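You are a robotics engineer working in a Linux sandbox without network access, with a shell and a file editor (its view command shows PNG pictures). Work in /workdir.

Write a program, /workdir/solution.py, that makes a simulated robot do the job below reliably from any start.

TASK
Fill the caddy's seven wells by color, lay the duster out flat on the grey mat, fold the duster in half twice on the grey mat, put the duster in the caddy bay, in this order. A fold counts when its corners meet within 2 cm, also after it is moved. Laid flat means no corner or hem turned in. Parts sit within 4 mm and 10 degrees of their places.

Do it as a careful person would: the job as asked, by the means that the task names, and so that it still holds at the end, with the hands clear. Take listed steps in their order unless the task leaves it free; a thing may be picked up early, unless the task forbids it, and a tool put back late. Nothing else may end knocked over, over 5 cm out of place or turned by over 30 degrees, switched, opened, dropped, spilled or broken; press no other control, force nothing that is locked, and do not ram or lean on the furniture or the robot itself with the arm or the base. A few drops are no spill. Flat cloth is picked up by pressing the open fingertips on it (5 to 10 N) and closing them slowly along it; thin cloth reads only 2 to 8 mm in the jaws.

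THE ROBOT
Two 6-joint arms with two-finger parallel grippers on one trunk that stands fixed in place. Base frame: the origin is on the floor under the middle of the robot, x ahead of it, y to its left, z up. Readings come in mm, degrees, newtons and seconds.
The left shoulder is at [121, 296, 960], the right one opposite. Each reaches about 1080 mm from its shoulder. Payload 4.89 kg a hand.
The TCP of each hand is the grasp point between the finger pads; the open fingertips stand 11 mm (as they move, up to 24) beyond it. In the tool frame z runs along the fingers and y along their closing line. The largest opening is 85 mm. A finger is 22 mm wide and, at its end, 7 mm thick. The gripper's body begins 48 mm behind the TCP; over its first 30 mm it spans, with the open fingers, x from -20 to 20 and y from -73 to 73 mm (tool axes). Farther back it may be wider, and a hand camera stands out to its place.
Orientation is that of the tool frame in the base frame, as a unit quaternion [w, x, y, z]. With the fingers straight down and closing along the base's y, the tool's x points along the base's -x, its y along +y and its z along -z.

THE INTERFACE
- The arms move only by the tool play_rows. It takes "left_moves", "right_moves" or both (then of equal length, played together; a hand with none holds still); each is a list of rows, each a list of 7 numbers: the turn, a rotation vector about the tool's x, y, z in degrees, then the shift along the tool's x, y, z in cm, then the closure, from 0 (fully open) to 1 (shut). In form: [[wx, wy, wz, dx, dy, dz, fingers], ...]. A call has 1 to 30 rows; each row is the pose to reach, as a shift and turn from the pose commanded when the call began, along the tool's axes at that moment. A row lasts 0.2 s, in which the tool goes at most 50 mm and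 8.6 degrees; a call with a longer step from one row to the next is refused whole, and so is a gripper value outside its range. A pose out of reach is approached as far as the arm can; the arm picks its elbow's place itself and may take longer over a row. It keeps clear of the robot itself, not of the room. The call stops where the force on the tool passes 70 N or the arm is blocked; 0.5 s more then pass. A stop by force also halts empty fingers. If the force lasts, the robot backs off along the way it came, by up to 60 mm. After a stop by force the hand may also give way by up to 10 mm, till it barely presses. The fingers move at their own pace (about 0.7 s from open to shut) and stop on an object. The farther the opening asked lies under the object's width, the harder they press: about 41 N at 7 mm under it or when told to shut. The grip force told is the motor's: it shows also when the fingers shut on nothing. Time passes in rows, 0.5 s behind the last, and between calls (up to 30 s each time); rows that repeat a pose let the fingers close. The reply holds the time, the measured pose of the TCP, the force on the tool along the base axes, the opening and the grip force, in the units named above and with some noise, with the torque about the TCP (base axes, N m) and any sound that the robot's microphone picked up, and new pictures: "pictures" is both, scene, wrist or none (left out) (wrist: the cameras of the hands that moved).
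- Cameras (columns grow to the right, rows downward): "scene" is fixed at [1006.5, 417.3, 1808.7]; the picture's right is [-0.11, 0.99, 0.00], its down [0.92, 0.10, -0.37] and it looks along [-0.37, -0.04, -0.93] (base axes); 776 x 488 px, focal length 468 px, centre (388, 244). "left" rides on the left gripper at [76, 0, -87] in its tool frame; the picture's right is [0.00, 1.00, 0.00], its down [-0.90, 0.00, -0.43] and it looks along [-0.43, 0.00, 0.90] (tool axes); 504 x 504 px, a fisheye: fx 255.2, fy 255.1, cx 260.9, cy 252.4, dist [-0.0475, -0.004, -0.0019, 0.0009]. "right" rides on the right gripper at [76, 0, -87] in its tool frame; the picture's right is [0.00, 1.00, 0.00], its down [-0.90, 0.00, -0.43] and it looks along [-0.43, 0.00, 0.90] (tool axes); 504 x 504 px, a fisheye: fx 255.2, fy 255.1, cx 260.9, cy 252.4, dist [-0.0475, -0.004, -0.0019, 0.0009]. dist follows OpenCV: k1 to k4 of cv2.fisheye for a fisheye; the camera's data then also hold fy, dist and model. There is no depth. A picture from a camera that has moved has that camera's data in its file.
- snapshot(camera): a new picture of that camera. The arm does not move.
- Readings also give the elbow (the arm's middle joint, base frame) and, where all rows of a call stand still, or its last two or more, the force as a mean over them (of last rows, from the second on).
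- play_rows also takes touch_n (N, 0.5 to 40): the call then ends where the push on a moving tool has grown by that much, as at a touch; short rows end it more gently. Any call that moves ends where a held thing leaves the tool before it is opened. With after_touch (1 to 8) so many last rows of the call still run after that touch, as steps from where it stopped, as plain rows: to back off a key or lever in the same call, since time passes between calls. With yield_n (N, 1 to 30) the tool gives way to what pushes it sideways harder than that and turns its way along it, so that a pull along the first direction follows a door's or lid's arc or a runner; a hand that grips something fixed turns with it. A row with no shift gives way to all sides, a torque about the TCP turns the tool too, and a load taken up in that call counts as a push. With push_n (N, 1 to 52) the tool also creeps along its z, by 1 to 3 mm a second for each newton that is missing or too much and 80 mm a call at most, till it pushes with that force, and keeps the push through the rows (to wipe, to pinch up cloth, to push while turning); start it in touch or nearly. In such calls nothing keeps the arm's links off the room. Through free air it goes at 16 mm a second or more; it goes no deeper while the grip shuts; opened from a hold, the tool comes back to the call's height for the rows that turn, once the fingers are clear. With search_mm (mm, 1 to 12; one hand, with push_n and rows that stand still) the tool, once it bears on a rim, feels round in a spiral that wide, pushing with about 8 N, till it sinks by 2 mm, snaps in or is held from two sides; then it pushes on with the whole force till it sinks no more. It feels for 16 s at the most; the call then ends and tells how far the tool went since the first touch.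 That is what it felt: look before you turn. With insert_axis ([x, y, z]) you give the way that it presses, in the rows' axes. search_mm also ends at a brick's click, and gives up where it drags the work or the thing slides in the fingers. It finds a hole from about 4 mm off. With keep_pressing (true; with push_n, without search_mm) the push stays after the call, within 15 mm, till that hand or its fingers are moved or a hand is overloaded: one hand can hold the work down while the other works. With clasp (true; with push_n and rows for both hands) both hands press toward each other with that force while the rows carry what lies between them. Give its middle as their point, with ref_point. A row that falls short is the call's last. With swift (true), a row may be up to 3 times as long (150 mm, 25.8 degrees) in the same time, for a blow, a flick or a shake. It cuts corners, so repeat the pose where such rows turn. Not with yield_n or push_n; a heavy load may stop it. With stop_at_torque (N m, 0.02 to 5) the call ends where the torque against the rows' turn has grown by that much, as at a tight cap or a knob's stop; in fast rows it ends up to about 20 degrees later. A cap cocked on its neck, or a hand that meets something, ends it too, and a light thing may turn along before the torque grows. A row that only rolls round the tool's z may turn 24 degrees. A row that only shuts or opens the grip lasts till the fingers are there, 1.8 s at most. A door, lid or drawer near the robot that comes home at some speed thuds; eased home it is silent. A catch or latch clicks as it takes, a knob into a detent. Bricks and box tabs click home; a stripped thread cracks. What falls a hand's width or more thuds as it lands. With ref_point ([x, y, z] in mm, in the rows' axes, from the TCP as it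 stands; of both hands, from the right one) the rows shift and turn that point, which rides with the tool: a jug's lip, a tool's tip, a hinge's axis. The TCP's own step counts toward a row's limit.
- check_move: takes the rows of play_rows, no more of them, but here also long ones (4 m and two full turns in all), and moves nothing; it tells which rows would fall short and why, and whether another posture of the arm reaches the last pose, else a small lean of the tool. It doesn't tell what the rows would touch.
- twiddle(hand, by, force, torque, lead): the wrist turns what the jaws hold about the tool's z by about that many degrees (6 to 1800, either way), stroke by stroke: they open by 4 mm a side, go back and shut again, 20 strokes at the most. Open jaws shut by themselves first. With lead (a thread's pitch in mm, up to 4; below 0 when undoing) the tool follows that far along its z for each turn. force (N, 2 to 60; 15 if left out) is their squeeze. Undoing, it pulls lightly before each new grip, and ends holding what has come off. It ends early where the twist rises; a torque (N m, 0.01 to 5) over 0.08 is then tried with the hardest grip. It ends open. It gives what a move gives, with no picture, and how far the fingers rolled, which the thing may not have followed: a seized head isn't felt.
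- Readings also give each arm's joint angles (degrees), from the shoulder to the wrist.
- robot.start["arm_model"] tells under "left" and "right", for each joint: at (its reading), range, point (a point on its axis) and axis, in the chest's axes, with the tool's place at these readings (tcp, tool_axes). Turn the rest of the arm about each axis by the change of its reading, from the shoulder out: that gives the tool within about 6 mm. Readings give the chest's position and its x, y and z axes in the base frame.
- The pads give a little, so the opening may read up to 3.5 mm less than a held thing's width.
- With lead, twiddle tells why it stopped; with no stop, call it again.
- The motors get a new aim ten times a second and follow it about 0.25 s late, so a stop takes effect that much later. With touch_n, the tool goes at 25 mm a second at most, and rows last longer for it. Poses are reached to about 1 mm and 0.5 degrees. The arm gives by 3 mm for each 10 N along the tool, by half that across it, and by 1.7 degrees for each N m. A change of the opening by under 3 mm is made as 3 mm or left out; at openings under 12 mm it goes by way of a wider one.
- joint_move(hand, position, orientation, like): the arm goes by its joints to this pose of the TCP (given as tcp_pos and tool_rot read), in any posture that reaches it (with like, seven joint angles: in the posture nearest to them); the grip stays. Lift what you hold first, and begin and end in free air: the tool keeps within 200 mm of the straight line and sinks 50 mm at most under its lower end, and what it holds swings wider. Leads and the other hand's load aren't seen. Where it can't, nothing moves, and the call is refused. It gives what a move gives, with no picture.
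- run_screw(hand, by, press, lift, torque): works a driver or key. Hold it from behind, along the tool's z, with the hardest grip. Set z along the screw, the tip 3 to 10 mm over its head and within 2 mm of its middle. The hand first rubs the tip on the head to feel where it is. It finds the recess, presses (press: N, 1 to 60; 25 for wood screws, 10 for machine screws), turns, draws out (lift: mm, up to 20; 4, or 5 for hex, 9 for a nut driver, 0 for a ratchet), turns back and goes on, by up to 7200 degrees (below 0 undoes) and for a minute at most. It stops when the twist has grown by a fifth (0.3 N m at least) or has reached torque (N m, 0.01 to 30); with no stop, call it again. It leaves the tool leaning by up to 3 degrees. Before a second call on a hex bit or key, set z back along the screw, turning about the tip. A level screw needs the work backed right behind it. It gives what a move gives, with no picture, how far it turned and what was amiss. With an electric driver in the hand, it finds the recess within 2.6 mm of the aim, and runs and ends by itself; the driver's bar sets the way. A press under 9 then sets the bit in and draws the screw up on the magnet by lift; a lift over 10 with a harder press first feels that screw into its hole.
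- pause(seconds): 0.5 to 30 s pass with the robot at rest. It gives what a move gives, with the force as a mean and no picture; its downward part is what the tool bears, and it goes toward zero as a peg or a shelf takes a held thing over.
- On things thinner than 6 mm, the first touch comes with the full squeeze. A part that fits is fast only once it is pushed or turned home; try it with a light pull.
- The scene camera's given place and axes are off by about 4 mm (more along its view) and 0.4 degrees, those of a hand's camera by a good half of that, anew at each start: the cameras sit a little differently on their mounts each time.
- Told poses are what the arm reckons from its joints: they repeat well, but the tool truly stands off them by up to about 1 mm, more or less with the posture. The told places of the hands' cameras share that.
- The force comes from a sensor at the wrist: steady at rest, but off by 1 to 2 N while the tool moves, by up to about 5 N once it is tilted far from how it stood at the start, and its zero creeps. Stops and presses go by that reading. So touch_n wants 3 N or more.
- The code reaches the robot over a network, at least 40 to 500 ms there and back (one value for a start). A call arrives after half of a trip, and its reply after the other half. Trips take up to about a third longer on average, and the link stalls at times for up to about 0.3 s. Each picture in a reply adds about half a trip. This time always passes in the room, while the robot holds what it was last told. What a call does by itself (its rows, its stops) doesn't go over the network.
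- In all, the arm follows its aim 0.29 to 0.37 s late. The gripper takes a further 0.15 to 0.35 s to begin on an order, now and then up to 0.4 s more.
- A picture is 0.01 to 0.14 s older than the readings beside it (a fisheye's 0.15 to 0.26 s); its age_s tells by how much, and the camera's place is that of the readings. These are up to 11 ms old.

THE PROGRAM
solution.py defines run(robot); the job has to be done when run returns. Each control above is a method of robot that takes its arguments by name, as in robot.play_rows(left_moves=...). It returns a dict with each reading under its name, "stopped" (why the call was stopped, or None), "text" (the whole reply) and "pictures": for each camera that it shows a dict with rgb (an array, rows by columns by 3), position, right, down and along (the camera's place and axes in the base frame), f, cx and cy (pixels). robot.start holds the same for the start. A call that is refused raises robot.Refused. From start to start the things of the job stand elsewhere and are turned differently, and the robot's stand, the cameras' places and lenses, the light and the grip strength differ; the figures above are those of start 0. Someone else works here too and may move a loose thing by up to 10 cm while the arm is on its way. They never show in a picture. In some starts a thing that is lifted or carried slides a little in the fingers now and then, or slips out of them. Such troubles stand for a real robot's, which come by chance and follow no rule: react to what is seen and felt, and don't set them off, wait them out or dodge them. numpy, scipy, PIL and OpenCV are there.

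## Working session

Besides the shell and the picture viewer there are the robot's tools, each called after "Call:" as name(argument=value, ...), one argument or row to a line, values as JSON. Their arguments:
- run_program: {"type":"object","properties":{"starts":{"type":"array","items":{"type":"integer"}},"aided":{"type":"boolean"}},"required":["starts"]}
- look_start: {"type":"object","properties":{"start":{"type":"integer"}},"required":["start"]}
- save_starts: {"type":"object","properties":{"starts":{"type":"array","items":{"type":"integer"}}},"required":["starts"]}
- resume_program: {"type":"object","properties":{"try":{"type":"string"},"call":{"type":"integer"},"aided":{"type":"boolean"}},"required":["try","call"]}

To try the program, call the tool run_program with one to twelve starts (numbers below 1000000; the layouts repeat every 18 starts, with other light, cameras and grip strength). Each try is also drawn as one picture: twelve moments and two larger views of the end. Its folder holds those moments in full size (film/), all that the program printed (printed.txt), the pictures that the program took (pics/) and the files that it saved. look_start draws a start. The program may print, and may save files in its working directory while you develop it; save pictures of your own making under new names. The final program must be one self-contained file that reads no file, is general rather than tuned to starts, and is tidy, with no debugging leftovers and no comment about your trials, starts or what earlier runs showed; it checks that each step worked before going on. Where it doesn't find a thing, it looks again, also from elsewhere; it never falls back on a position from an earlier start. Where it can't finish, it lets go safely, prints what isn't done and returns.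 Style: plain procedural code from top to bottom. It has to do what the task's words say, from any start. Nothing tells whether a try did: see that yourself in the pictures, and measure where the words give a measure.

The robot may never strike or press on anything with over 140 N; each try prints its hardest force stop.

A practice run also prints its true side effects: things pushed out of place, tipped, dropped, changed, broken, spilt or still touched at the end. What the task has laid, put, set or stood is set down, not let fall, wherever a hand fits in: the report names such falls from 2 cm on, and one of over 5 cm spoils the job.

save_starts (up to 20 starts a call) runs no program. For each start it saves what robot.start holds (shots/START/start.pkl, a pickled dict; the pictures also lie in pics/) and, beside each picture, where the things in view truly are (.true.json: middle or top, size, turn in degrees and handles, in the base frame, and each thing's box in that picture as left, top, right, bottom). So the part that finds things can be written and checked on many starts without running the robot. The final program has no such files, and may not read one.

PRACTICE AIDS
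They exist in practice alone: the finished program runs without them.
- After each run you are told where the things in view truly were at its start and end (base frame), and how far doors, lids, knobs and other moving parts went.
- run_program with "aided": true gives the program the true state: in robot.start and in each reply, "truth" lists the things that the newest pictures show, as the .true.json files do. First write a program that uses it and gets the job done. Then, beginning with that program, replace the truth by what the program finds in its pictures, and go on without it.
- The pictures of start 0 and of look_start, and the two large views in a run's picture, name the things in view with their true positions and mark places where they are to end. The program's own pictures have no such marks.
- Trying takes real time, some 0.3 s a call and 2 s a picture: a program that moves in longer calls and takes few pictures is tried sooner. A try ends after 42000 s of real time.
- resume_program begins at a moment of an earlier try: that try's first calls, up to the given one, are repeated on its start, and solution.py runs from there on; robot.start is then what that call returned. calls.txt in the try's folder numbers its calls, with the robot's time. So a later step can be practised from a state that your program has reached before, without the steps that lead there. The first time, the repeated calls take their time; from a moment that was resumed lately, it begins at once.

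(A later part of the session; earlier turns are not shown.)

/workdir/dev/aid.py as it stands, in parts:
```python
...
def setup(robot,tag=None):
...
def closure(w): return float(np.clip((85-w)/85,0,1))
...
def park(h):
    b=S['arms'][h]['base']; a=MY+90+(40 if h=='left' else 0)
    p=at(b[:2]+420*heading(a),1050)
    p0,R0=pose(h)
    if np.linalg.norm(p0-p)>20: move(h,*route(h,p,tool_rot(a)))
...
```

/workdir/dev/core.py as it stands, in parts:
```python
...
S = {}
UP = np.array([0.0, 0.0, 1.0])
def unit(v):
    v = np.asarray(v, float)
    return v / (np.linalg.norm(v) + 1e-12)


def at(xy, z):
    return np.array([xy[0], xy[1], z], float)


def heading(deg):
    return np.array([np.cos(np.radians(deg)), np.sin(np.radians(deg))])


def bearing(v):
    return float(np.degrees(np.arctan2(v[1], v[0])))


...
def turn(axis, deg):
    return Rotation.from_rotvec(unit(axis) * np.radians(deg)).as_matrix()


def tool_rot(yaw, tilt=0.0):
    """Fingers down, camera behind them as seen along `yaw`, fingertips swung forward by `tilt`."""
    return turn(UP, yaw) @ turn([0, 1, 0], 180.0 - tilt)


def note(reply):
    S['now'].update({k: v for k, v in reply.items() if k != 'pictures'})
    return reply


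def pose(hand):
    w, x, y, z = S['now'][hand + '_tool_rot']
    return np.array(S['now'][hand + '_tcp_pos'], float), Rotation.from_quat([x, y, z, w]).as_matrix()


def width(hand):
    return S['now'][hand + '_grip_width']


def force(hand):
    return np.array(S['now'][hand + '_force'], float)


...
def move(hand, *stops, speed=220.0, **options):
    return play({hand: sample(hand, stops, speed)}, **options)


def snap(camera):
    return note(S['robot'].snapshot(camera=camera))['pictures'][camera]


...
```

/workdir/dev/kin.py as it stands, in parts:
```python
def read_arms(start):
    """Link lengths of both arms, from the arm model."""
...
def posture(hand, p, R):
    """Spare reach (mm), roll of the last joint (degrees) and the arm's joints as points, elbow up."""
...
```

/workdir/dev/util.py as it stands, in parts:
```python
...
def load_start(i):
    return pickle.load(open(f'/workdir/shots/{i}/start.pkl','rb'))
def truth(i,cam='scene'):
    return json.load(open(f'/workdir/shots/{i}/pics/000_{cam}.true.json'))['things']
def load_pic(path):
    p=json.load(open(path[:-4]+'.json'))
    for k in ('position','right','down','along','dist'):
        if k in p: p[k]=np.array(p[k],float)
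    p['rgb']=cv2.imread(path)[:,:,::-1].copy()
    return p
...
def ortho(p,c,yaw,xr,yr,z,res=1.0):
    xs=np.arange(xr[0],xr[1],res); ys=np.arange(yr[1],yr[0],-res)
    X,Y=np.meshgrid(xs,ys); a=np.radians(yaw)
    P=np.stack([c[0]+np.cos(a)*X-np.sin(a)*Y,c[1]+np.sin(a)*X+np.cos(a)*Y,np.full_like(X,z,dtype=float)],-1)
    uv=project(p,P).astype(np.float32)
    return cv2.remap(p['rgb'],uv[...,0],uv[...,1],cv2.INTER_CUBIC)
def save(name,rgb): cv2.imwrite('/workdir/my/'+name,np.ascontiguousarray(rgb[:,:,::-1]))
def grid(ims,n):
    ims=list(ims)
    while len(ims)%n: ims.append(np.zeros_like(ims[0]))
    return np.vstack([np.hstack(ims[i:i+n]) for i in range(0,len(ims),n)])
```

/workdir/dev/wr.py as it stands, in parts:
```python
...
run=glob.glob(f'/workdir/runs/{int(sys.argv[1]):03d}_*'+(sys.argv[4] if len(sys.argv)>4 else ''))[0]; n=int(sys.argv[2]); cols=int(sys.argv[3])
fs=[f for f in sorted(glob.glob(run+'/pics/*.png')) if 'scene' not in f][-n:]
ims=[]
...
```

```bash
cd /workdir/dev; cat > /tmp/r1.py <<'E'
import sys; sys.path.insert(0,'/workdir/dev')
exec(open('/workdir/dev/core.py').read()); exec(open('/workdir/dev/kin.py').read())
from util import *
for i in range(18):
    st=load_start(i); S['arms']=read_arms(st); T=truth(i)
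    m=[x for x in T if x['name']=='grey mat'][0]; c=np.array(m['top'][:2]); MY=m['yaw']
    M=lambda x,y,z: at(c+x*heading(MY)+y*heading(MY+90),z)
    h='left' if MY>-60 else 'right'
    pts=[np.array(x['centre']) for x in T if x['name'] in('paint pot','wax stick')]
    n=len(pts)
    pts+= [M(578,83,0),M(587,18,0),M(443,83,0)]
    out=[]
    for p in pts:
        b=bearing(p[:2]-S['arms'][h]['base'][:2]); res=[]
        for dys in (range(-60,0,5),range(0,61,5)):
          best=None
          for t in range(0,60,5):
            for dy in dys:
                R=tool_rot(b+dy+180,-t)
                ok=all(posture(h,at(p,z)-R[:,2]*15,R)[0]>8 and abs(posture(h,at(p,z)-R[:,2]*15,R)[1])<168 for z in (760,840))
                if ok: best=(t,dy); break
            if best: break
          res.append(best)
        out.append('%s'%min(r[0] for r in res if r))
    print(i,h,n,' '.join(out[:n]),'|',' '.join(out[n:]))
st=load_start(0); S['arms']=read_arms(st)
p=np.array([1018,430,760.]); b=bearing(p[:2]-S['arms']['left']['base'][:2])
for t in (20,30,40,50):
    print(t,[(dy,int(posture('left',p,tool_rot(b+dy+180,-t))[0]),int(posture('left',p,tool_rot(b+dy+180,-t))[1])) for dy in range(-60,61,10)])
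st=load_start(1); S['arms']=read_arms(st)
p=np.array([1050,-400,760.]); b=bearing(p[:2]-S['arms']['right']['base'][:2])
for t in (20,30,40,50):
    print(t,[(dy,int(posture('right',p,tool_rot(b+dy+180,-t))[0]),int(posture('right',p,tool_rot(b+dy+180,-t))[1])) for dy in range(-60,61,10)])
print(st['arm_model']['right']['range'],st['arm_model']['right']['at'])
E
python3 /tmp/r1.py
```

```text
0 left 7 0 15 0 5 0 5 0 | 25 20 0
1 right 7 20 0 0 0 5 10 0 | 0 0 0
2 left 7 5 0 20 0 0 0 0 | 25 20 0
3 right 7 0 0 15 0 0 15 0 | 0 0 0
4 left 7 0 0 0 0 15 0 10 | 25 20 0
5 left 7 0 0 0 20 0 0 0 | 25 20 0
6 right 7 0 0 5 0 0 10 0 | 0 0 0
7 right 7 25 0 0 5 0 10 0 | 0 0 0
8 left 7 0 0 0 0 0 15 0 | 25 20 0
9 right 7 0 20 0 5 0 15 0 | 0 0 0
10 right 7 25 35 0 0 0 0 5 | 0 0 0
11 left 7 0 0 5 0 15 0 0 | 25 20 0
12 right 7 20 0 5 10 0 0 0 | 0 0 0
13 left 7 0 15 0 0 0 0 0 | 25 20 0
14 right 7 10 25 0 0 0 0 0 | 0 0 0
15 right 7 0 5 5 30 0 15 0 | 0 0 0
16 right 7 0 5 20 0 0 0 5 | 0 0 0
17 left 7 0 0 0 0 0 20 10 | 25 20 0
20 [(-60, 6, 108), (-50, 18, 118), (-40, 28, 129), (-30, 36, 140), (-20, 42, 150), (-10, 45, 161), (0, 46, 171), (10, 44, -177), (20, 40, -167), (30, 34, -157), (40, 26, -146), (50, 16, -136), (60, 5, -125)]
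30 [(-60, 22, 106), (-50, 39, 118), (-40, 53, 129), (-30, 63, 141), (-20, 71, 151), (-10, 75, 161), (0, 76, 172), (10, 74, -178), (20, 68, -168), (30, 59, -157), (40, 48, -147), (50, 34, -136), (60, 18, -125)]
40 [(-60, 34, 106), (-50, 54, 119), (-40, 71, 131), (-30, 83, 142), (-20, 92, 153), (-10, 97, 163), (0, 98, 172), (10, 95, -178), (20, 88, -168), (30, 77, -159), (40, 63, -149), (50, 46, -138), (60, 27, -126)]
50 [(-60, 42, 106), (-50, 63, 121), (-40, 81, 134), (-30, 94, 146), (-20, 104, 156), (-10, 109, 165), (0, 110, 173), (10, 106, -178), (20, 97, -170), (30, 84, -161), (40, 68, -152), (50, 49, -142), (60, 28, -129)]
20 [(-60, -27, 125), (-50, -15, 136), (-40, -5, 146), (-30, 2, 157), (-20, 8, 167), (-10, 12, 177), (0, 13, -172), (10, 12, -161), (20, 9, -151), (30, 3, -140), (40, -4, -130), (50, -14, -119), (60, -25, -108)]
30 [(-60, -13, 125), (-50, 2, 136), (-40, 16, 147), (-30, 27, 157), (-20, 36, 167), (-10, 41, 177), (0, 43, -172), (10, 43, -162), (20, 38, -152), (30, 31, -141), (40, 20, -130), (50, 6, -119), (60, -10, -107)]
40 [(-60, -5, 126), (-50, 14, 138), (-40, 30, 149), (-30, 44, 159), (-20, 55, 168), (-10, 62, 177), (0, 66, -172), (10, 65, -163), (20, 60, -153), (30, 51, -143), (40, 38, -132), (50, 22, -119), (60, 1, -107)]
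50 [(-60, -3, 129), (-50, 17, 142), (-40, 36, 152), (-30, 52, 161), (-20, 65, 170), (-10, 74, 178), (0, 78, -173), (10, 77, -165), (20, 71, -156), (30, 61, -146), (40, 48, -135), (50, 31, -122), (60, 9, -107)]
[[-170.0, 170.0], [-95.0, 112.0], [0.0, 0.0], [2.0, 164.0], [-66.0, 273.0], [-170.0, 170.0], [-175.0, 175.0]] [-16.47, -14.68, 0.0, 115.88, 101.23, 89.98, -16.5]
```

View /workdir/runs/016_start3/film/06_137s.png

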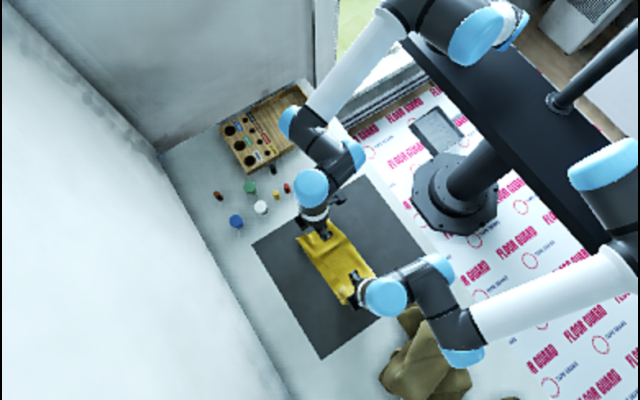

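```bash
cd /workdir/dev; cat > /tmp/v1.py <<'E'
import sys; sys.path.insert(0,'/workdir/dev')
from util import *
ims=[]
for i in range(18):
    st=load_start(i); T=truth(i); m=[x for x in T if x['name']=='grey mat'][0]
    ims.append(cv2.resize(st['pictures']['scene']['rgb'],(466,293),interpolation=cv2.INTER_AREA))
    cv2.putText(ims[-1],str(i),(4,20),0,0.7,(255,0,0),2)
save('a.png',grid(ims[:12],3))
E
python3 /tmp/v1.py
```

```text
(no output)
```

View /workdir/my/a.png

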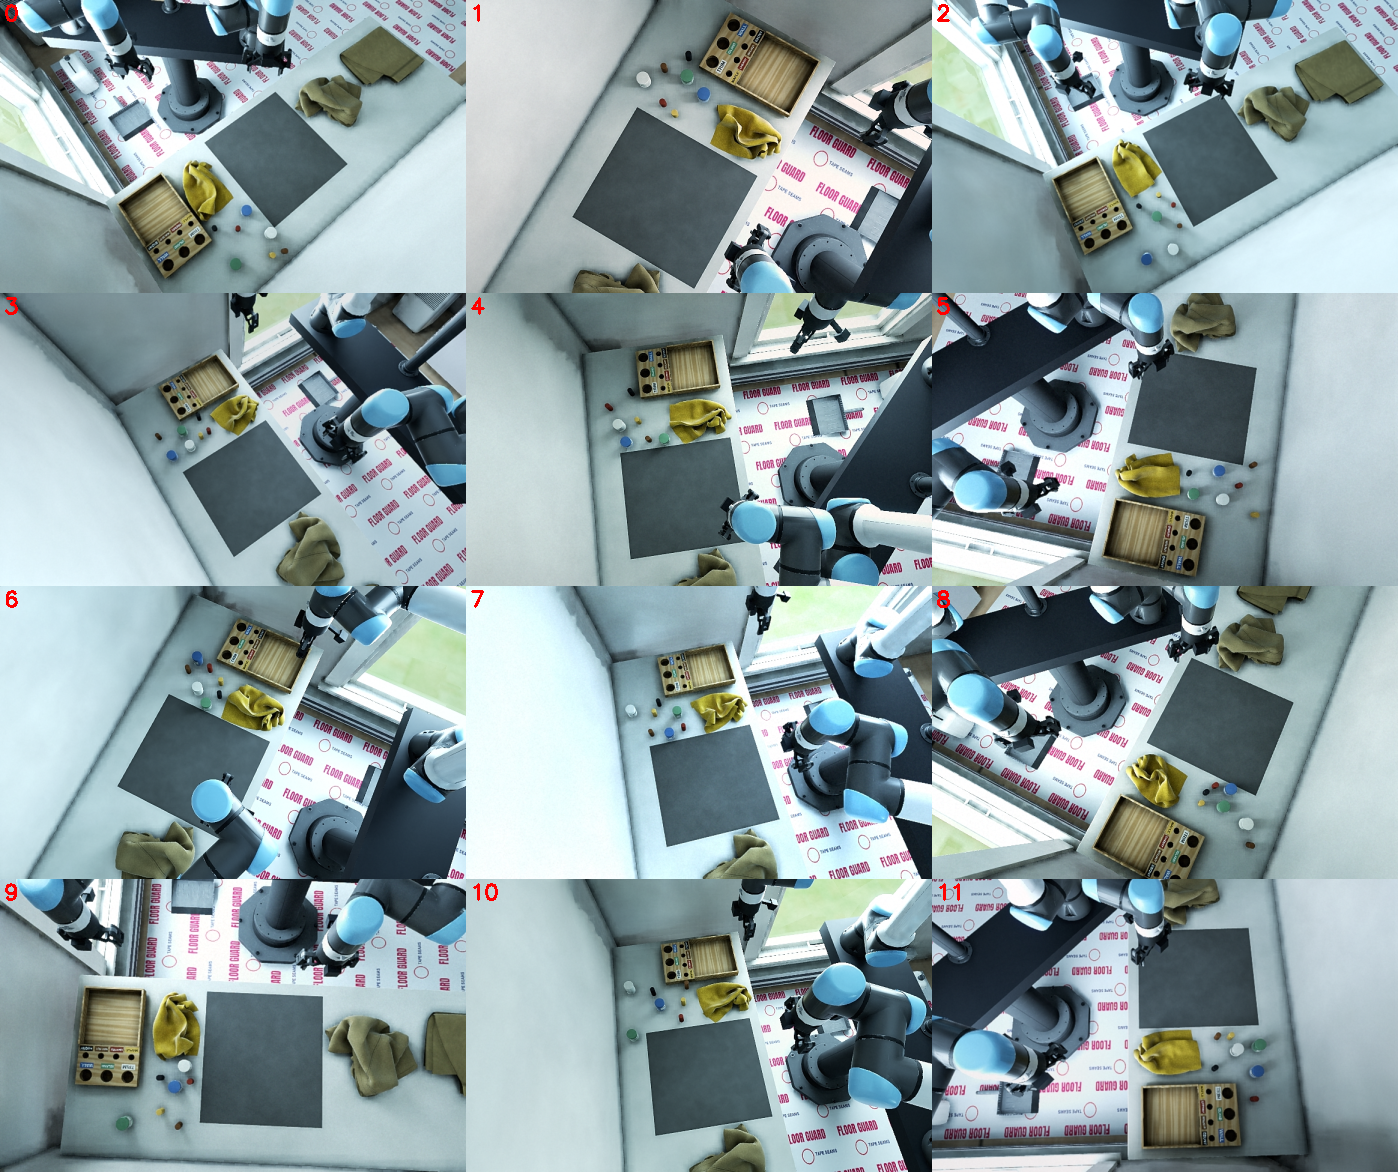

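```bash
cd /workdir/dev; cat >> kin.py <<'E'


def reach_rot(yaw, tilt):
    """Fingertips swung toward `yaw` by `tilt`, with the camera above them."""
    return tool_rot(yaw + 180.0, -tilt)


def travel(hand, p, R, g=None, speed=240.0):
    """Straight to a pose through free air, rolling the way that the last joint allows."""
    p0, R0 = pose(hand)
    r0, r1 = posture(hand, p0, R0)[1], posture(hand, p, R)[1]
    n = int(abs(r1 - r0) // 24) + 1
    stops = []
    for t in np.arange(1, n) / n:
        q, z = p0 + t * (p - p0), unit(R0[:, 2] + t * (R[:, 2] - R0[:, 2]))
        y = unit(np.cross(z, [1.0, 0.0, 0.0]))
        Q = np.column_stack([np.cross(y, z), y, z])
        stops.append((q, Q @ turn(UP, posture(hand, q, Q)[1] - r0 - t * (r1 - r0)), g))
    return move(hand, *stops, (p, R, g), speed=speed)
E
cat > e3.py <<'E'

def run(robot):
    T=setup(robot)
    h='left' if MY>-60 else 'right'; o='right' if h=='left' else 'left'
    park(o)
    b=S['arms'][h]['base']
    def view(x,y,z,t=25,dy=-25):
        c=M(x,y,z); R=reach_rot(bearing(c-b)+dy,t)
        p=c-R@np.array([76,0,-87.])
        print(posture(h,p,R)[:2])
        travel(h,p,R); move(h,(None,None,None,1)); snap(h)
        print(S['now'][h+'_joint angles'], toM(pose(h)[0]).round())
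    view(330,130,1020)
    view(480,40,980)
    view(500,50,920)
    view(445,80,890)
    view(560,30,890)
    for x in T:
        if x['name'] in('paint pot','wax stick'):
            c=toM(x['centre']); 
            if c[1]<240: view(c[0],c[1],920,t=30)
E
cat core.py kin.py aid.py e3.py > ../solution.py
cat > /tmp/t.py <<'E'
import sys; sys.path.insert(0,'/workdir/dev')
exec(open('/workdir/dev/core.py').read()); exec(open('/workdir/dev/kin.py').read())
from util import *
S['arms']=read_arms(load_start(0))
p=np.array([800,400,900.]);Q=tool_rot(20,10)
print(posture('left',p,Q)[1],posture('left',p,Q@turn(UP,10))[1])
E
python3 /tmp/t.py
```

```text
11.608449257985342 1.6084492579953427
```

Call:
run_program(
  starts=[0,3],
  aided=true,
)

```text
start 0: the program ran to its end; ended at 34 s after 31 calls; force stops 0; side effects: none; picture: runs/017_start0/film.png
truly, at the start (base frame, mm): paint pot middle [902.0, 544.0, 746.0], turned -174.0 degrees; paint pot middle [1018.0, 430.0, 746.0], turned 88.0 degrees; paint pot middle [834.0, 450.0, 746.0], turned -53.0 degrees; wax stick middle [976.0, 555.0, 745.0], turned -111.0 degrees; wax stick middle [899.0, 426.0, 745.0], turned 79.0 degrees; wax stick middle [957.0, 597.0, 745.0], turned 116.0 degrees; wax stick middle [907.0, 341.0, 745.0], turned 9.0 degrees; duster middle [750.0, 270.0, 736.0], its own corners [[678.0, 295.0, 721.0], [650.0, 208.0, 721.0], [849.0, 327.0, 722.0], [785.0, 398.0, 722.0]], 35% lying open; grey mat top [582.0, 547.0, 722.0], turned -45.0 degrees; caddy bay top [862.0, 108.0, 726.0], turned -45.0 degrees
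truly, at the end (base frame, mm): paint pot middle [902.0, 544.0, 746.0], turned -174.0 degrees; paint pot middle [1018.0, 430.0, 746.0], turned 88.0 degrees; paint pot middle [834.0, 450.0, 746.0], turned -53.0 degrees; wax stick middle [976.0, 555.0, 745.0], turned -111.0 degrees; wax stick middle [899.0, 426.0, 745.0], turned 79.0 degrees; wax stick middle [957.0, 597.0, 745.0], turned 116.0 degrees; wax stick middle [907.0, 341.0, 745.0], turned 9.0 degrees; duster middle [750.0, 270.0, 736.0], its own corners [[678.0, 295.0, 721.0], [650.0, 208.0, 721.0], [849.0, 327.0, 722.0], [785.0, 398.0, 722.0]], 35% lying open; grey mat top [582.0, 547.0, 722.0], turned -45.0 degrees; caddy bay top [862.0, 108.0, 726.0], turned -45.0 degrees; touch-up caddy middle [906.0, 152.0, 738.0], turned -45.0 degrees
(np.float64(181.46658398712805), np.float64(142.66031966442026))
[-14.1, 40.6, 0.0, 78.0, 138.3, 74.3, 142.8] [300. 119. 910.]
(np.float64(127.31890768427422), np.float64(143.80867413772813))
[-2.3, 51.1, 0.0, 65.3, 136.5, 74.4, 143.9] [448.  35. 869.]
(np.float64(110.4358863747384), np.float64(144.18173022367665))
[-1.6, 58.6, 0.0, 59.9, 138.1, 74.9, 143.9] [468.  45. 809.]
(np.float64(139.60534259061228), np.float64(143.70864096583358))
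[-5.7, 57.1, 0.0, 68.2, 145.1, 74.5, 143.9] [413.  73. 779.]
(np.float64(70.14522474218359), np.float64(144.81150022832534))
[1.9, 66.7, 0.0, 48.0, 135.0, 75.0, 145.1] [528.  27. 779.]
(np.float64(197.2222904999088), np.float64(143.535830854264))
[-23.9, 50.0, 0.0, 81.0, 154.7, 70.9, 143.2] [210. 215. 807.]
(np.float64(88.57880953284086), np.float64(145.4641033304601))
[-14.0, 63.1, 0.0, 53.8, 141.3, 71.9, 145.5] [371. 218. 806.]
(np.float64(275.2906426857959), np.float64(141.74612366738586))
[-19.4, 42.2, 0.0, 97.3, 163.0, 70.6, 142.0] [226. 100. 807.]
(np.float64(209.52044493868152), np.float64(143.28010578977003))
[-16.1, 48.6, 0.0, 84.2, 156.6, 71.0, 143.2] [288. 130. 806.]
(np.float64(197.6600588037703), np.float64(143.52687833798342))
[-10.3, 49.8, 0.0, 81.3, 154.4, 70.7, 143.4] [354.  79. 807.]

start 3: the program ran to its end; ended at 43 s after 37 calls; force stops 0; side effects: none; picture: runs/017_start3/film.png
truly, at the start (base frame, mm): paint pot middle [931.0, -249.0, 746.0], turned -151.0 degrees; paint pot middle [926.0, -325.0, 746.0], turned 73.0 degrees; paint pot middle [1018.0, -252.0, 746.0], turned 13.0 degrees; wax stick middle [869.0, -263.0, 745.0], turned -116.0 degrees; wax stick middle [827.0, -264.0, 745.0], turned -18.0 degrees; wax stick middle [1026.0, -364.0, 745.0], turned 45.0 degrees; wax stick middle [830.0, -346.0, 745.0], turned -105.0 degrees; duster middle [654.0, -272.0, 735.0], its own corners [[638.0, -208.0, 721.0], [557.0, -256.0, 721.0], [773.0, -309.0, 721.0], [727.0, -180.0, 722.0]], 32% lying open; grey mat top [798.0, 25.0, 722.0], turned -90.0 degrees; caddy bay top [686.0, -483.0, 726.0], turned -90.0 degrees; touch-up caddy middle [748.0, -483.0, 738.0], turned -90.0 degrees
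truly, at the end (base frame, mm): paint pot middle [931.0, -249.0, 746.0], turned -151.0 degrees; paint pot middle [926.0, -325.0, 746.0], turned 73.0 degrees; paint pot middle [1018.0, -252.0, 746.0], turned 13.0 degrees; wax stick middle [869.0, -263.0, 745.0], turned -116.0 degrees; wax stick middle [827.0, -264.0, 745.0], turned -18.0 degrees; wax stick middle [1026.0, -364.0, 745.0], turned 45.0 degrees; wax stick middle [830.0, -346.0, 745.0], turned -105.0 degrees; duster middle [654.0, -272.0, 735.0], its own corners [[638.0, -208.0, 721.0], [557.0, -256.0, 721.0], [773.0, -309.0, 721.0], [727.0, -180.0, 722.0]], 32% lying open; grey mat top [798.0, 25.0, 722.0], turned -90.0 degrees; caddy bay top [686.0, -483.0, 726.0], turned -90.0 degrees; touch-up caddy middle [748.0, -483.0, 738.0], turned -90.0 degrees
(np.float64(152.03968280440654), np.float64(162.57544743340986))
[1.7, 45.0, 0.0, 71.1, 139.7, 98.1, -162.3] [320.  99. 909.]
(np.float64(255.77986474415422), np.float64(163.3893689950942))
[-9.4, 36.9, 0.0, 93.4, 154.5, 97.4, -163.5] [466.  12. 868.]
(np.float64(250.7236337503058), np.float64(163.2836421390995))
[-10.7, 43.4, 0.0, 92.3, 159.5, 97.5, -163.3] [485.  22. 809.]
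(np.float64(222.89498471349566), np.float64(163.03201217465838))
[-6.5, 49.0, 0.0, 86.8, 159.4, 97.6, -163.0] [432.  51. 779.]
(np.float64(264.9974629377008), np.float64(163.41104363030183))
[-15.2, 45.2, 0.0, 95.1, 164.3, 98.0, -163.5] [542.   3. 780.]
(np.float64(156.4827329692787), np.float64(163.02196552545718))
[5.5, 54.7, 0.0, 72.3, 155.7, 99.6, -162.9] [268. 111. 808.]
(np.float64(173.1196761426271), np.float64(163.13343333768768))
[0.5, 53.0, 0.0, 76.1, 157.9, 99.4, -163.4] [343. 107. 806.]
(np.float64(70.60218590700731), np.float64(162.51559426093627))
[4.9, 66.3, 0.0, 48.0, 142.6, 99.8, -161.9] [272. 198. 807.]
(np.float64(220.8295986774525), np.float64(163.48225935552986))
[4.8, 48.2, 0.0, 86.4, 163.4, 99.3, -163.8] [284.  50. 807.]
(np.float64(262.83638732157385), np.float64(163.83089204953748))
[5.0, 44.3, 0.0, 94.7, 167.5, 99.0, -163.6] [284.   7. 807.]
(np.float64(75.65833041747578), np.float64(162.54256819688916))
[-1.7, 65.5, 0.0, 49.9, 144.1, 99.7, -162.9] [380. 207. 807.]
(np.float64(272.15073852263833), np.float64(163.91425027924964))
[-1.0, 43.4, 0.0, 96.3, 168.4, 99.3, -163.7] [363.  11. 808.]
```

```bash
cd /workdir/dev; cat > pv.py <<'E'
import sys,glob
from util import *
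# pv.py rundir first last cols [size]
run=glob.glob('/workdir/runs/%03d_*%s'%(int(sys.argv[1].split(':')[0]),(sys.argv[1].split(':')+[''])[1]))[0]
fs=[f for f in sorted(glob.glob(run+'/pics/*.png'),key=lambda f:int(f.split('/')[-1].split('_')[0])) if 'scene' not in f and not f.split('/')[-1].startswith('000')]
sel=fs[int(sys.argv[2]):int(sys.argv[3])]; size=int(sys.argv[5]) if len(sys.argv)>5 else 504
ims=[]
for f in sel:
    im=cv2.resize(load_pic(f)['rgb'],(size,size),interpolation=cv2.INTER_AREA); cv2.putText(im,f.split('/')[-1][:-4],(4,16),0,0.5,(255,0,0),1); ims.append(im)
save('a.png',grid(ims,int(sys.argv[4]))); print(len(fs))
E
python3 pv.py 17:t0 0 6 3
```

```text
10
```

View /workdir/my/a.png

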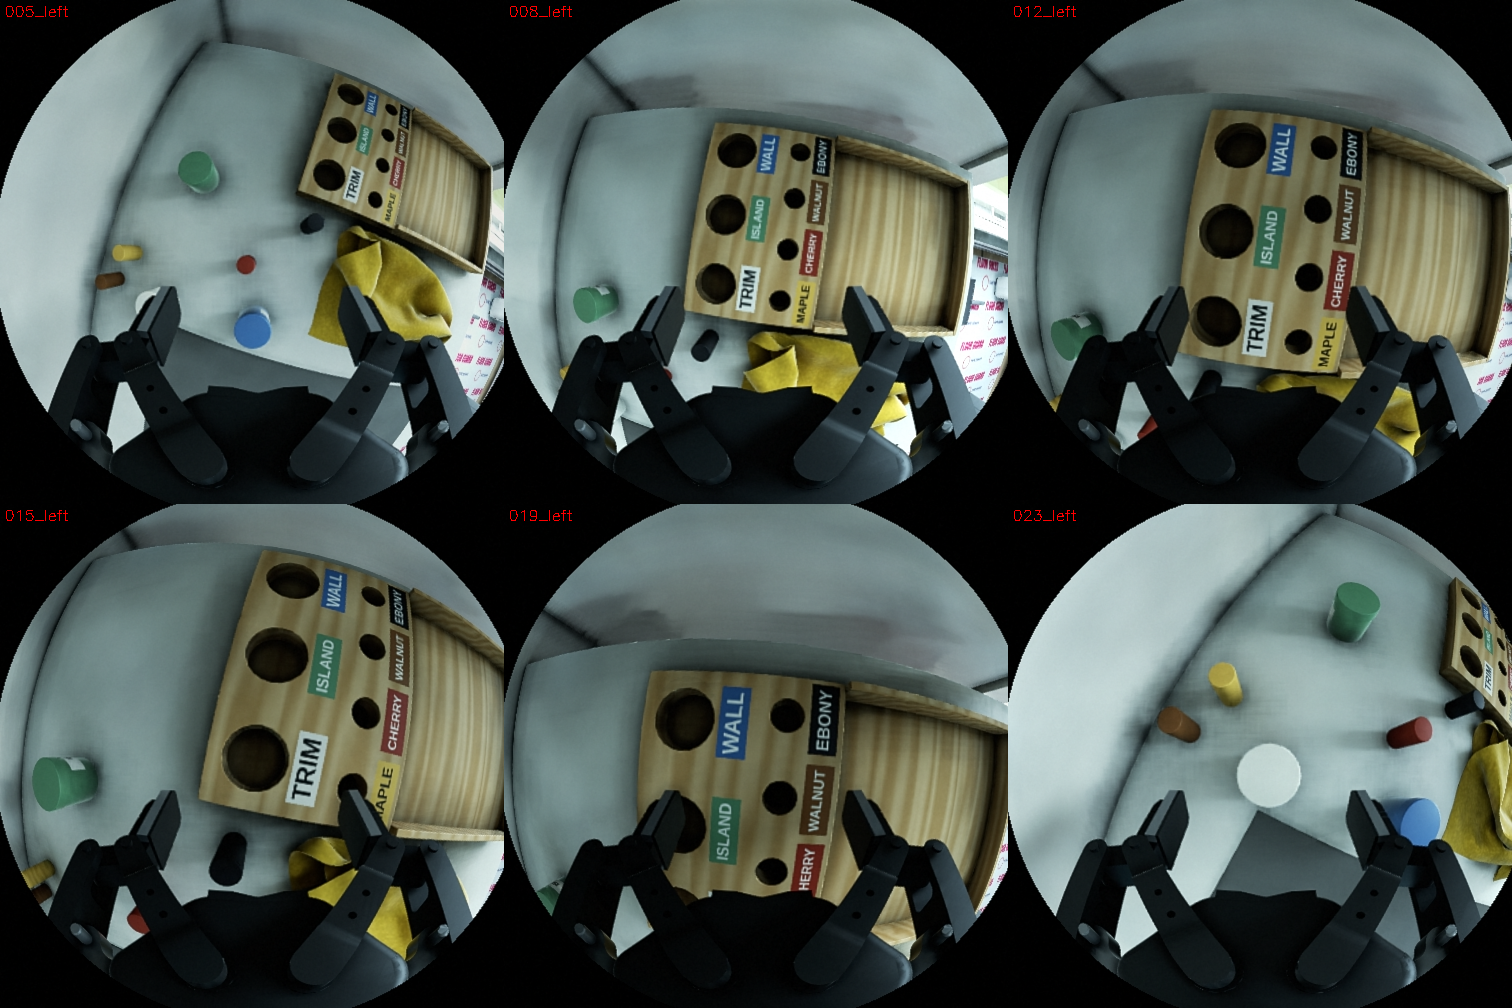

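```bash
cd /workdir/dev; cat > /tmp/v2.py <<'E'
import sys,glob; sys.path.insert(0,'/workdir/dev')
from util import *
from scipy import ndimage as ni
ims=[]
for run,c,yaw in (('017_start0',(582,547),-45),('017_start3',(798,25),-90)):
    fs=[f for f in sorted(glob.glob(f'/workdir/runs/{run}/pics/*.png')) if 'scene' not in f and '000_' not in f][:5]
    for f in fs[1:]:
        p=load_pic(f)
        for z in (752,756,760):
            im=ortho(p,c,yaw,(400,620),(-40,130),z,0.25)
            g=cv2.GaussianBlur(im.astype(np.float32).sum(2)/3,(0,0),1.5)
            wood=np.median(g[300:400,100:800])
            lab,n=ni.label(g<0.55*wood); out=[]
            for k in range(1,n+1):
                ys,xs=np.nonzero(ni.binary_fill_holes(lab==k))
                d=2*np.sqrt(len(xs)/np.pi)*0.25
                if 17<d<50 and abs(np.ptp(xs)-np.ptp(ys))<12: out.append((round(400+xs.mean()*.25,1),round(130-ys.mean()*.25,1),round(d,1)))
            print(run,f[-12:-4],z,sorted(out,key=lambda o:(o[2]>30,o[0])).__repr__().replace('np.float64',''))
            if z==756: ims.append(cv2.resize(im,None,fx=.55,fy=.55,interpolation=cv2.INTER_AREA))
save('a.png',grid([ims[i] for i in (0,1,2,4,5,6)],3))
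E
python3 /tmp/v2.py | sed 's/[()]//g'
```

```text
017_start0 008_left 752 [436.4, 20.6, 19.3, 483.4, 20.6, 19.1, 530.7, 20.9, 19.7, 577.9, 20.9, 20.1, 442.9, 80.8, 37.3, 507.0, 81.0, 37.5, 571.1, 81.4, 38.3]
017_start0 008_left 756 [437.1, 21.0, 19.0, 483.3, 20.9, 18.8, 529.8, 21.2, 19.3, 576.2, 21.2, 19.8, 443.5, 80.1, 36.6, 506.5, 80.2, 36.9, 569.5, 80.6, 37.6]
017_start0 008_left 760 [437.9, 21.3, 18.6, 483.3, 21.3, 18.5, 528.9, 21.5, 19.0, 574.5, 21.5, 19.4, 444.1, 79.4, 35.9, 506.0, 79.5, 36.2, 567.9, 79.9, 36.9]
017_start0 012_left 752 [439.1, 21.7, 19.0, 485.4, 21.8, 19.1, 531.7, 22.0, 19.4, 577.8, 22.1, 19.8, 445.4, 80.7, 36.7, 508.4, 81.0, 37.1, 571.3, 81.4, 37.3]
017_start0 012_left 756 [440.6, 22.4, 18.6, 485.8, 22.5, 18.6, 531.0, 22.7, 18.9, 576.0, 22.8, 19.4, 446.7, 79.9, 35.9, 508.2, 80.3, 36.2, 569.6, 80.6, 36.5]
017_start0 012_left 760 [442.0, 23.1, 18.1, 486.1, 23.2, 18.1, 530.2, 23.4, 18.5, 574.2, 23.5, 18.9, 448.0, 79.2, 35.0, 508.1, 79.5, 35.3, 567.9, 79.9, 35.5]
017_start0 015_left 752 [480.4, 25.0, 18.8, 525.8, 25.2, 19.0, 571.0, 25.3, 19.2, 441.3, 82.8, 36.0, 502.8, 83.2, 36.4, 564.4, 83.6, 36.6]
017_start0 015_left 756 [479.4, 26.6, 18.3, 523.4, 26.8, 18.4, 567.3, 26.9, 18.7, 441.4, 82.7, 34.9, 501.1, 83.1, 35.4, 560.9, 83.5, 35.6, 573.7, -11.2, 47.6]
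017_start0 015_left 760 [478.3, 28.2, 17.8, 521.1, 28.4, 17.9, 563.7, 28.5, 18.2, 441.5, 82.7, 33.9, 499.4, 83.0, 34.3, 557.5, 83.4, 34.6, 569.9, -9.8, 47.4]
017_start0 019_left 752 [490.9, 20.1, 18.6, 536.4, 20.3, 19.1, 582.1, 20.3, 19.2, 575.5, 78.6, 36.2]
017_start0 019_left 756 [492.9, 20.4, 18.0, 537.1, 20.6, 18.5, 581.5, 20.6, 18.6, 575.0, 77.2, 35.1]
017_start0 019_left 760 [494.9, 20.7, 17.5, 537.8, 20.9, 17.9, 580.8, 20.9, 18.0, 574.6, 75.8, 34.0]
017_start3 08_right 752 [433.3, 20.1, 19.2, 480.7, 20.1, 19.1, 528.0, 20.3, 19.4, 575.5, 20.5, 20.3, 439.8, 80.7, 37.5, 504.2, 80.9, 37.7, 568.6, 81.0, 38.1]
017_start3 08_right 756 [434.2, 20.5, 18.8, 480.7, 20.4, 18.7, 527.2, 20.7, 19.0, 573.8, 20.9, 19.9, 440.5, 79.9, 36.8, 503.8, 80.2, 37.0, 567.1, 80.3, 37.4]
017_start3 08_right 760 [435.0, 20.8, 18.5, 480.7, 20.8, 18.4, 526.4, 21.0, 18.7, 572.1, 21.2, 19.6, 441.3, 79.2, 36.2, 503.4, 79.4, 36.3, 565.5, 79.5, 36.7]
017_start3 12_right 752 [435.8, 20.9, 19.1, 482.3, 21.0, 19.2, 528.9, 21.2, 19.4, 575.3, 21.3, 19.7, 414.1, 42.4, 35.1, 442.1, 80.5, 37.2, 505.3, 80.6, 37.2, 568.7, 80.7, 37.2, 580.7, -12.9, 44.3]
017_start3 12_right 756 [437.3, 21.6, 18.7, 482.7, 21.6, 18.7, 528.2, 21.9, 19.0, 573.5, 22.0, 19.3, 414.7, 41.8, 35.9, 443.5, 79.8, 36.3, 505.2, 79.8, 36.3, 567.1, 79.9, 36.3, 579.0, -12.2, 43.8]
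017_start3 12_right 760 [438.9, 22.3, 18.2, 483.2, 22.3, 18.2, 527.5, 22.6, 18.5, 571.8, 22.7, 18.8, 415.4, 41.3, 36.6, 444.9, 79.1, 35.4, 505.1, 79.1, 35.4, 565.5, 79.2, 35.4]
017_start3 16_right 752 [432.3, 23.5, 19.0, 523.6, 24.0, 18.8, 569.2, 24.1, 19.5, 438.6, 82.2, 36.8, 500.6, 82.1, 36.4, 562.6, 82.5, 36.6, 575.4, -13.5, 47.1]
017_start3 16_right 756 [432.7, 25.1, 18.4, 521.3, 25.6, 18.3, 565.6, 25.7, 18.9, 438.8, 82.1, 35.7, 499.0, 82.1, 35.4, 559.2, 82.4, 35.5, 571.8, -12.5, 47.3]
017_start3 16_right 760 [433.1, 26.8, 17.9, 519.1, 27.2, 17.7, 562.0, 27.3, 18.4, 439.0, 82.0, 34.6, 497.4, 82.0, 34.3, 555.8, 82.3, 34.5]
017_start3 19_right 752 [533.6, 20.0, 19.1, 579.5, 20.1, 19.4, 448.4, 78.1, 35.5, 510.3, 78.6, 36.6, 572.8, 78.7, 36.5]
017_start3 19_right 756 [534.3, 20.3, 18.5, 578.9, 20.4, 18.8, 451.6, 76.7, 34.4, 511.7, 77.2, 35.6, 572.4, 77.3, 35.4]
017_start3 19_right 760 [535.1, 20.6, 18.0, 578.3, 20.7, 18.2, 454.8, 75.3, 33.4, 513.2, 75.8, 34.5, 572.0, 75.9, 34.4]
```

View /workdir/my/a.png

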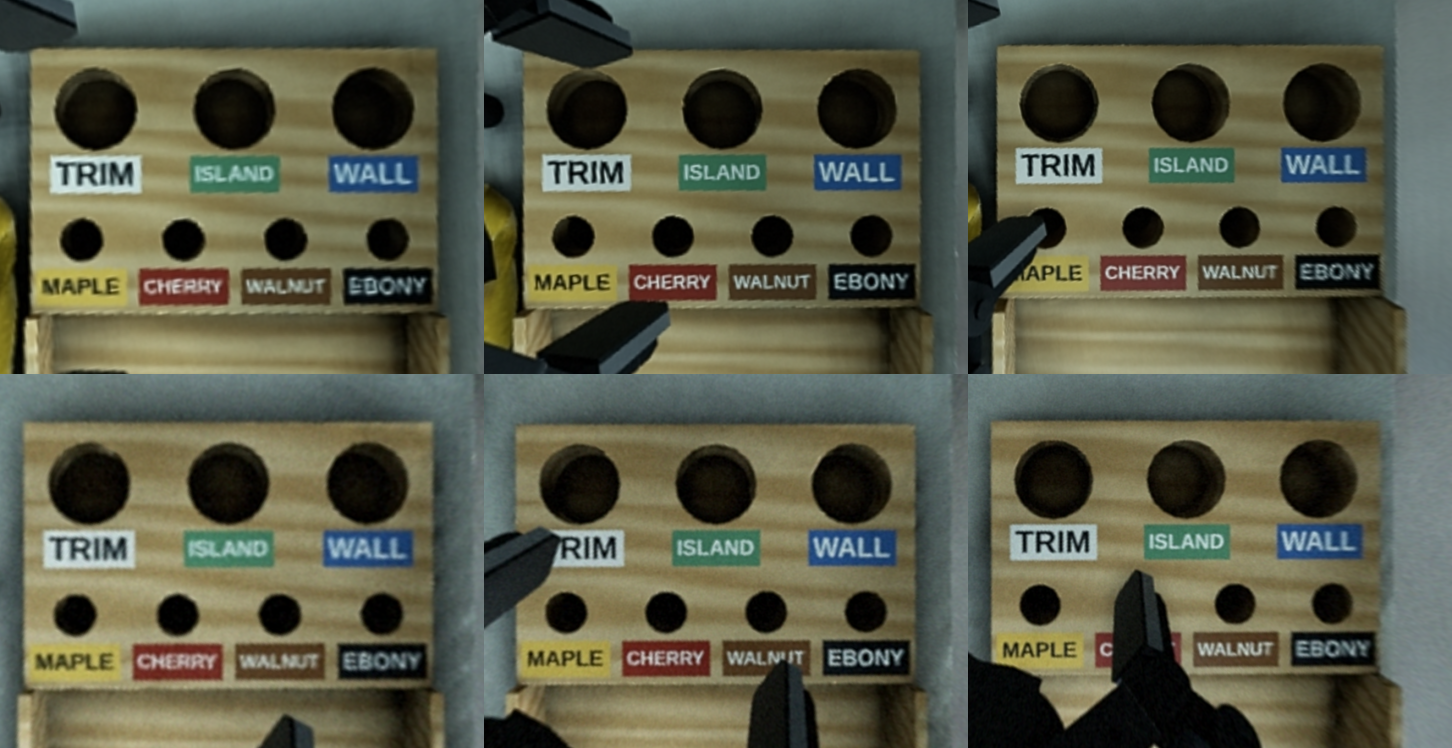

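```bash
cd /workdir/dev; cat > see.py <<'E'


def project(pic, points):
    """Pixels of points given in the base frame."""
    d = np.asarray(points, float) - pic['position']
    x, y, z = d @ pic['right'], d @ pic['down'], d @ pic['along']
    if pic.get('model') == 'fisheye':
        r = np.hypot(x, y) + 1e-9
        t = np.arctan2(r, z)
        k = np.polyval([*pic['dist'][::-1], 1.0], t * t) * t / r
        k = np.where(t < 1.08, k, 1e3)
    else:
        k = 1.0 / np.maximum(z, 1e-3)
    return np.stack([pic['cx'] + pic['f'] * k * x, pic['cy'] + pic.get('fy', pic['f']) * k * y], -1)


def colours(pic, xy, z):
    """What the picture shows at a grid of places at height z; NaN out of view."""
    uv = project(pic, np.dstack([xy, np.broadcast_to(z, xy.shape[:2])])).astype(np.float32)
    return cv2.remap(pic['rgb'].astype(np.float32), uv[..., 0], uv[..., 1], cv2.INTER_LINEAR, borderValue=(np.nan,) * 3)


def tone(rgb):
    return np.log(rgb + 25.0)


def fit_ring(pic, centre, z, radius, slack=3.0):
    """Centre, radius and edge share of the round edge nearest to a guess."""
    centre = np.array(centre[:2], float)
    rays = heading(np.arange(0, 360, 5.0)).T
    for reach in (slack, 1.5):
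        radii = radius + np.arange(-reach - 0.5, reach + 0.6, 0.125)
        patch = np.nan_to_num(np.sqrt(colours(pic, centre + rays[:, None] * radii[None, :, None], z)))
        edge = np.linalg.norm(patch[:, 8:] - patch[:, :-8], axis=2)
        edge = cv2.GaussianBlur(edge, (7, 1), 1.5)
        found, strength = radii[4:-4][edge.argmax(1)], edge.max(1)
        A = np.column_stack([rays, np.ones(len(rays))])
        trust = np.minimum(strength / 1.0, 1.0)
        fit = np.array([0.0, 0.0, np.median(found)])
        for scale in (reach, 1.0, 0.5, 0.3, 0.3, 0.3):
            w = trust / (1 + ((A @ fit - found) / scale) ** 2) + 1e-6
            fit = np.linalg.lstsq(A * w[:, None], found * w, rcond=None)[0]
        centre, radius = centre + fit[:2], fit[2]
    return centre, radius, float(np.mean((abs(A @ fit - found) < 0.6) & (strength > 0.25)))
E
cat > lib.py <<'E'
import sys,glob,re
sys.path.insert(0,'/workdir/dev')
from util import load_start,truth,load_pic,ortho,save,grid
for _f in ('core','kin','see'): exec(open('/workdir/dev/%s.py'%_f).read())
np.set_printoptions(precision=2,suppress=True,linewidth=170)
def matframe(i):
    m=[x for x in truth(i%18) if x['name']=='grey mat'][0]; c=np.array(m['top'][:2]); E=np.array([heading(m['yaw']),heading(m['yaw']+90)])
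    return (lambda x,y: c+np.array([x,y])@E),(lambda p:E@(np.array(p[:2])-c)),c,m['yaw']
def pics(run,kind='wrist'):
    fs=sorted(glob.glob(run+'/pics/*.png'),key=lambda f:int(f.split('/')[-1].split('_')[0]))
    return [f for f in fs if ('scene' in f)==(kind=='scene') and not f.split('/')[-1].startswith('000')]
E
cat > /tmp/v3.py <<'E'
exec(open('/workdir/dev/lib.py').read())
from scipy.optimize import least_squares
W0=np.array([(439,82),(507,82),(575,82),(432,19),(482,19),(532,19),(582,19)],float)
for run,i in (('017_start0',0),('017_start3',3)):
    M,toM,c,yaw=matframe(i)
    for f in pics('/workdir/runs/'+run)[:5]:
        p=load_pic(f); o=[]
        for k,w in enumerate(W0):
            r0=20.5 if k<3 else 10.5
            cc,r,q=fit_ring(p,M(*w),739,r0,5); cc,r,q=fit_ring(p,cc,739,r0,2)
            o.append('%.1f,%.1f r%.1f q%.2f'%(*toM(cc),r,q))
        print(int(p['position'][2]),' | '.join(o))
E
python3 /tmp/v3.py
```

```text
1020 439.9,84.3 r19.2 q0.82 | 507.8,84.5 r19.3 q0.86 | 575.1,84.6 r19.3 q0.83 | 433.6,20.1 r9.4 q0.81 | 483.3,20.5 r9.3 q0.68 | 532.9,20.8 r9.4 q0.79 | 582.3,20.8 r9.1 q0.57
980 440.6,83.7 r19.6 q0.85 | 508.7,83.8 r19.4 q1.00 | 576.3,83.6 r19.5 q0.92 | 433.8,19.6 r9.9 q0.93 | 483.8,19.4 r9.7 q0.88 | 533.8,19.7 r9.8 q0.96 | 583.5,19.8 r9.8 q0.88
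919 441.0,83.7 r19.8 q0.93 | 509.0,83.7 r19.7 q0.99 | 576.7,83.7 r19.6 q0.99 | 434.0,19.5 r10.0 q1.00 | 484.2,19.6 r10.0 q1.00 | 534.1,19.8 r10.0 q1.00 | 583.8,20.0 r10.1 q1.00
890 441.0,83.5 r19.9 q1.00 | 508.6,83.6 r19.7 q0.99 | 575.8,83.8 r19.6 q0.99 | 434.1,19.4 r10.2 q0.74 | 484.0,19.6 r10.1 q1.00 | 533.6,19.9 r10.1 q1.00 | 583.0,20.2 r10.1 q0.94
890 440.1,82.8 r20.5 q0.54 | 509.2,83.7 r20.1 q0.67 | 577.1,83.4 r19.8 q1.00 | 432.2,18.2 r10.6 q0.42 | 484.2,19.2 r10.1 q1.00 | 534.3,19.3 r10.2 q1.00 | 584.2,19.5 r10.2 q0.97
1019 437.4,83.5 r19.1 q0.89 | 504.9,83.8 r18.8 q0.72 | 572.8,83.7 r18.5 q0.57 | 428.7,18.8 r11.2 q0.31 | 479.9,19.2 r8.6 q0.78 | 530.2,19.6 r8.7 q0.75 | 579.6,20.0 r8.6 q0.62
978 437.2,83.6 r19.5 q0.90 | 505.5,83.5 r19.5 q0.86 | 573.7,83.7 r19.4 q0.93 | 430.5,19.0 r9.5 q0.89 | 480.5,18.6 r9.3 q0.85 | 530.7,19.2 r9.4 q0.96 | 580.8,19.5 r9.6 q0.88
919 437.4,83.3 r19.8 q0.93 | 505.9,83.3 r19.7 q0.96 | 574.1,83.4 r19.7 q0.89 | 430.6,18.7 r9.9 q0.99 | 480.8,18.7 r9.8 q1.00 | 531.1,18.9 r9.9 q1.00 | 581.0,19.1 r9.9 q0.99
889 437.9,82.6 r19.9 q1.00 | 506.1,82.6 r19.9 q0.97 | 573.9,82.8 r19.7 q0.93 | 431.0,18.1 r10.0 q1.00 | 481.3,18.7 r11.7 q0.53 | 531.1,18.5 r10.0 q1.00 | 581.1,18.8 r10.0 q0.90
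890 437.1,83.6 r19.9 q0.99 | 505.8,83.5 r19.9 q1.00 | 574.3,83.6 r19.9 q0.94 | 431.3,19.5 r12.0 q0.40 | 479.8,20.4 r11.7 q0.68 | 531.1,19.1 r10.1 q1.00 | 581.4,19.2 r10.0 q1.00
```

```bash
cd /workdir/dev; cat > e3.py <<'E'

def look_pic(h):
    move(h,(None,None,None,1))
    return snap(h)
def run(robot):
    T=setup(robot)
    h='left' if MY>-60 else 'right'; o='right' if h=='left' else 'left'
    park(o)
    b=S['arms'][h]['base']
    parts=[x for x in T if x['name'] in('paint pot','wax stick')]
    parts.sort(key=lambda x:np.linalg.norm(np.array(x['centre'][:2])-b[:2]))
    wells={39:[(440,83),(508,83),(576,83)],19:[(433,19),(483,19),(533,19),(583,19)]}
    offs={39:[0,1.5,3],19:[0,1,2,3.5]}
    for x in parts:
        D=int(x['size'][0]); top=x['foot_top_z'][1]; c=np.array(x['centre'][:2])
        dy=-25 if h=='left' else 25
        R=reach_rot(bearing(c-b[:2])+dy,35); g=closure(D+20)
        G=lambda c,z,R: at(c,z-8)-R[:,2]*10
        travel(h,G(c,top,R)+UP*60,R,g)
        pic=look_pic(h)
        c1,r,q=fit_ring(pic,c,top,D/2,5)
        print('part',D,'seen-true',(c1-c).round(1),round(r,1),round(q,2))
        move(h,(G(c1,top,R)+UP*30,R),(G(c1,top,R),R),speed=80)
        move(h,(None,None,1.0,1)); w=width(h); f=force(h)
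        move(h,(G(c1,top,R)+UP*65,R),speed=120)
        wl=M(*wells[D].pop(0),739)[:2]
        R2=reach_rot(bearing(wl-b[:2])+dy,35); back=heading(bearing(wl-b[:2])+dy)*(60 if D>30 else 35)
        move(h,(G(wl-back,top,R2)+UP*65,R2),speed=150)
        pic=look_pic(h); p,Rn=pose(h)
        held=p+Rn[:,2]*10+UP*8
        c2,r,q=fit_ring(pic,held,held[2],D/2,5)
        w2,rw,qw=fit_ring(pic,wl,739,D/2+.6,5)
        print(' w',w,width(h),f,'held',(c2-held[:2]).round(1),round(r,2),round(q,2),'well',(w2-wl).round(1),round(rw,2),round(qw,2))
        off=offs[D].pop(0)
        aim=p+at(w2-c2+off*heading(70),0); bottom=held[2]-(top-720)
        zr=aim[2]-bottom+739
        move(h,(aim,R2),(at(aim,zr+8),R2),(None,None,None,2),speed=120)
        r=move(h,(at(aim,zr-22),R2,None,10),touch_n=5)
        print(' off',off,'touch at',round(pose(h)[0][2]-zr+739,1),force(h),r['stopped'])
        if pose(h)[0][2]>zr-6:
            r=move(h,(None,None,None,5),push_n=10,search_mm=5,insert_axis=[float(v) for v in pose(h)[1].T@-UP])
            print(' search',round(pose(h)[0][2]-zr+739,1),(pose(h)[0]-aim)[:2].round(1),force(h),r['stopped'],r['text'][:400].replace('\n','|'))
        move(h,(None,None,g,3)); move(h,(pose(h)[0]+UP*70,None),speed=120)
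        pic=look_pic(h)
        t=[y for y in S['now']['truth'] if y['name']==x['name']]
        print(' now',[(toM(y['centre']).round().tolist(),y['tilt']) for y in t if np.linalg.norm(np.array(y['centre'][:2])-wl)<30],flush=True)
E
cat core.py kin.py see.py aid.py e3.py > ../solution.py
```

```text
(no output)
```

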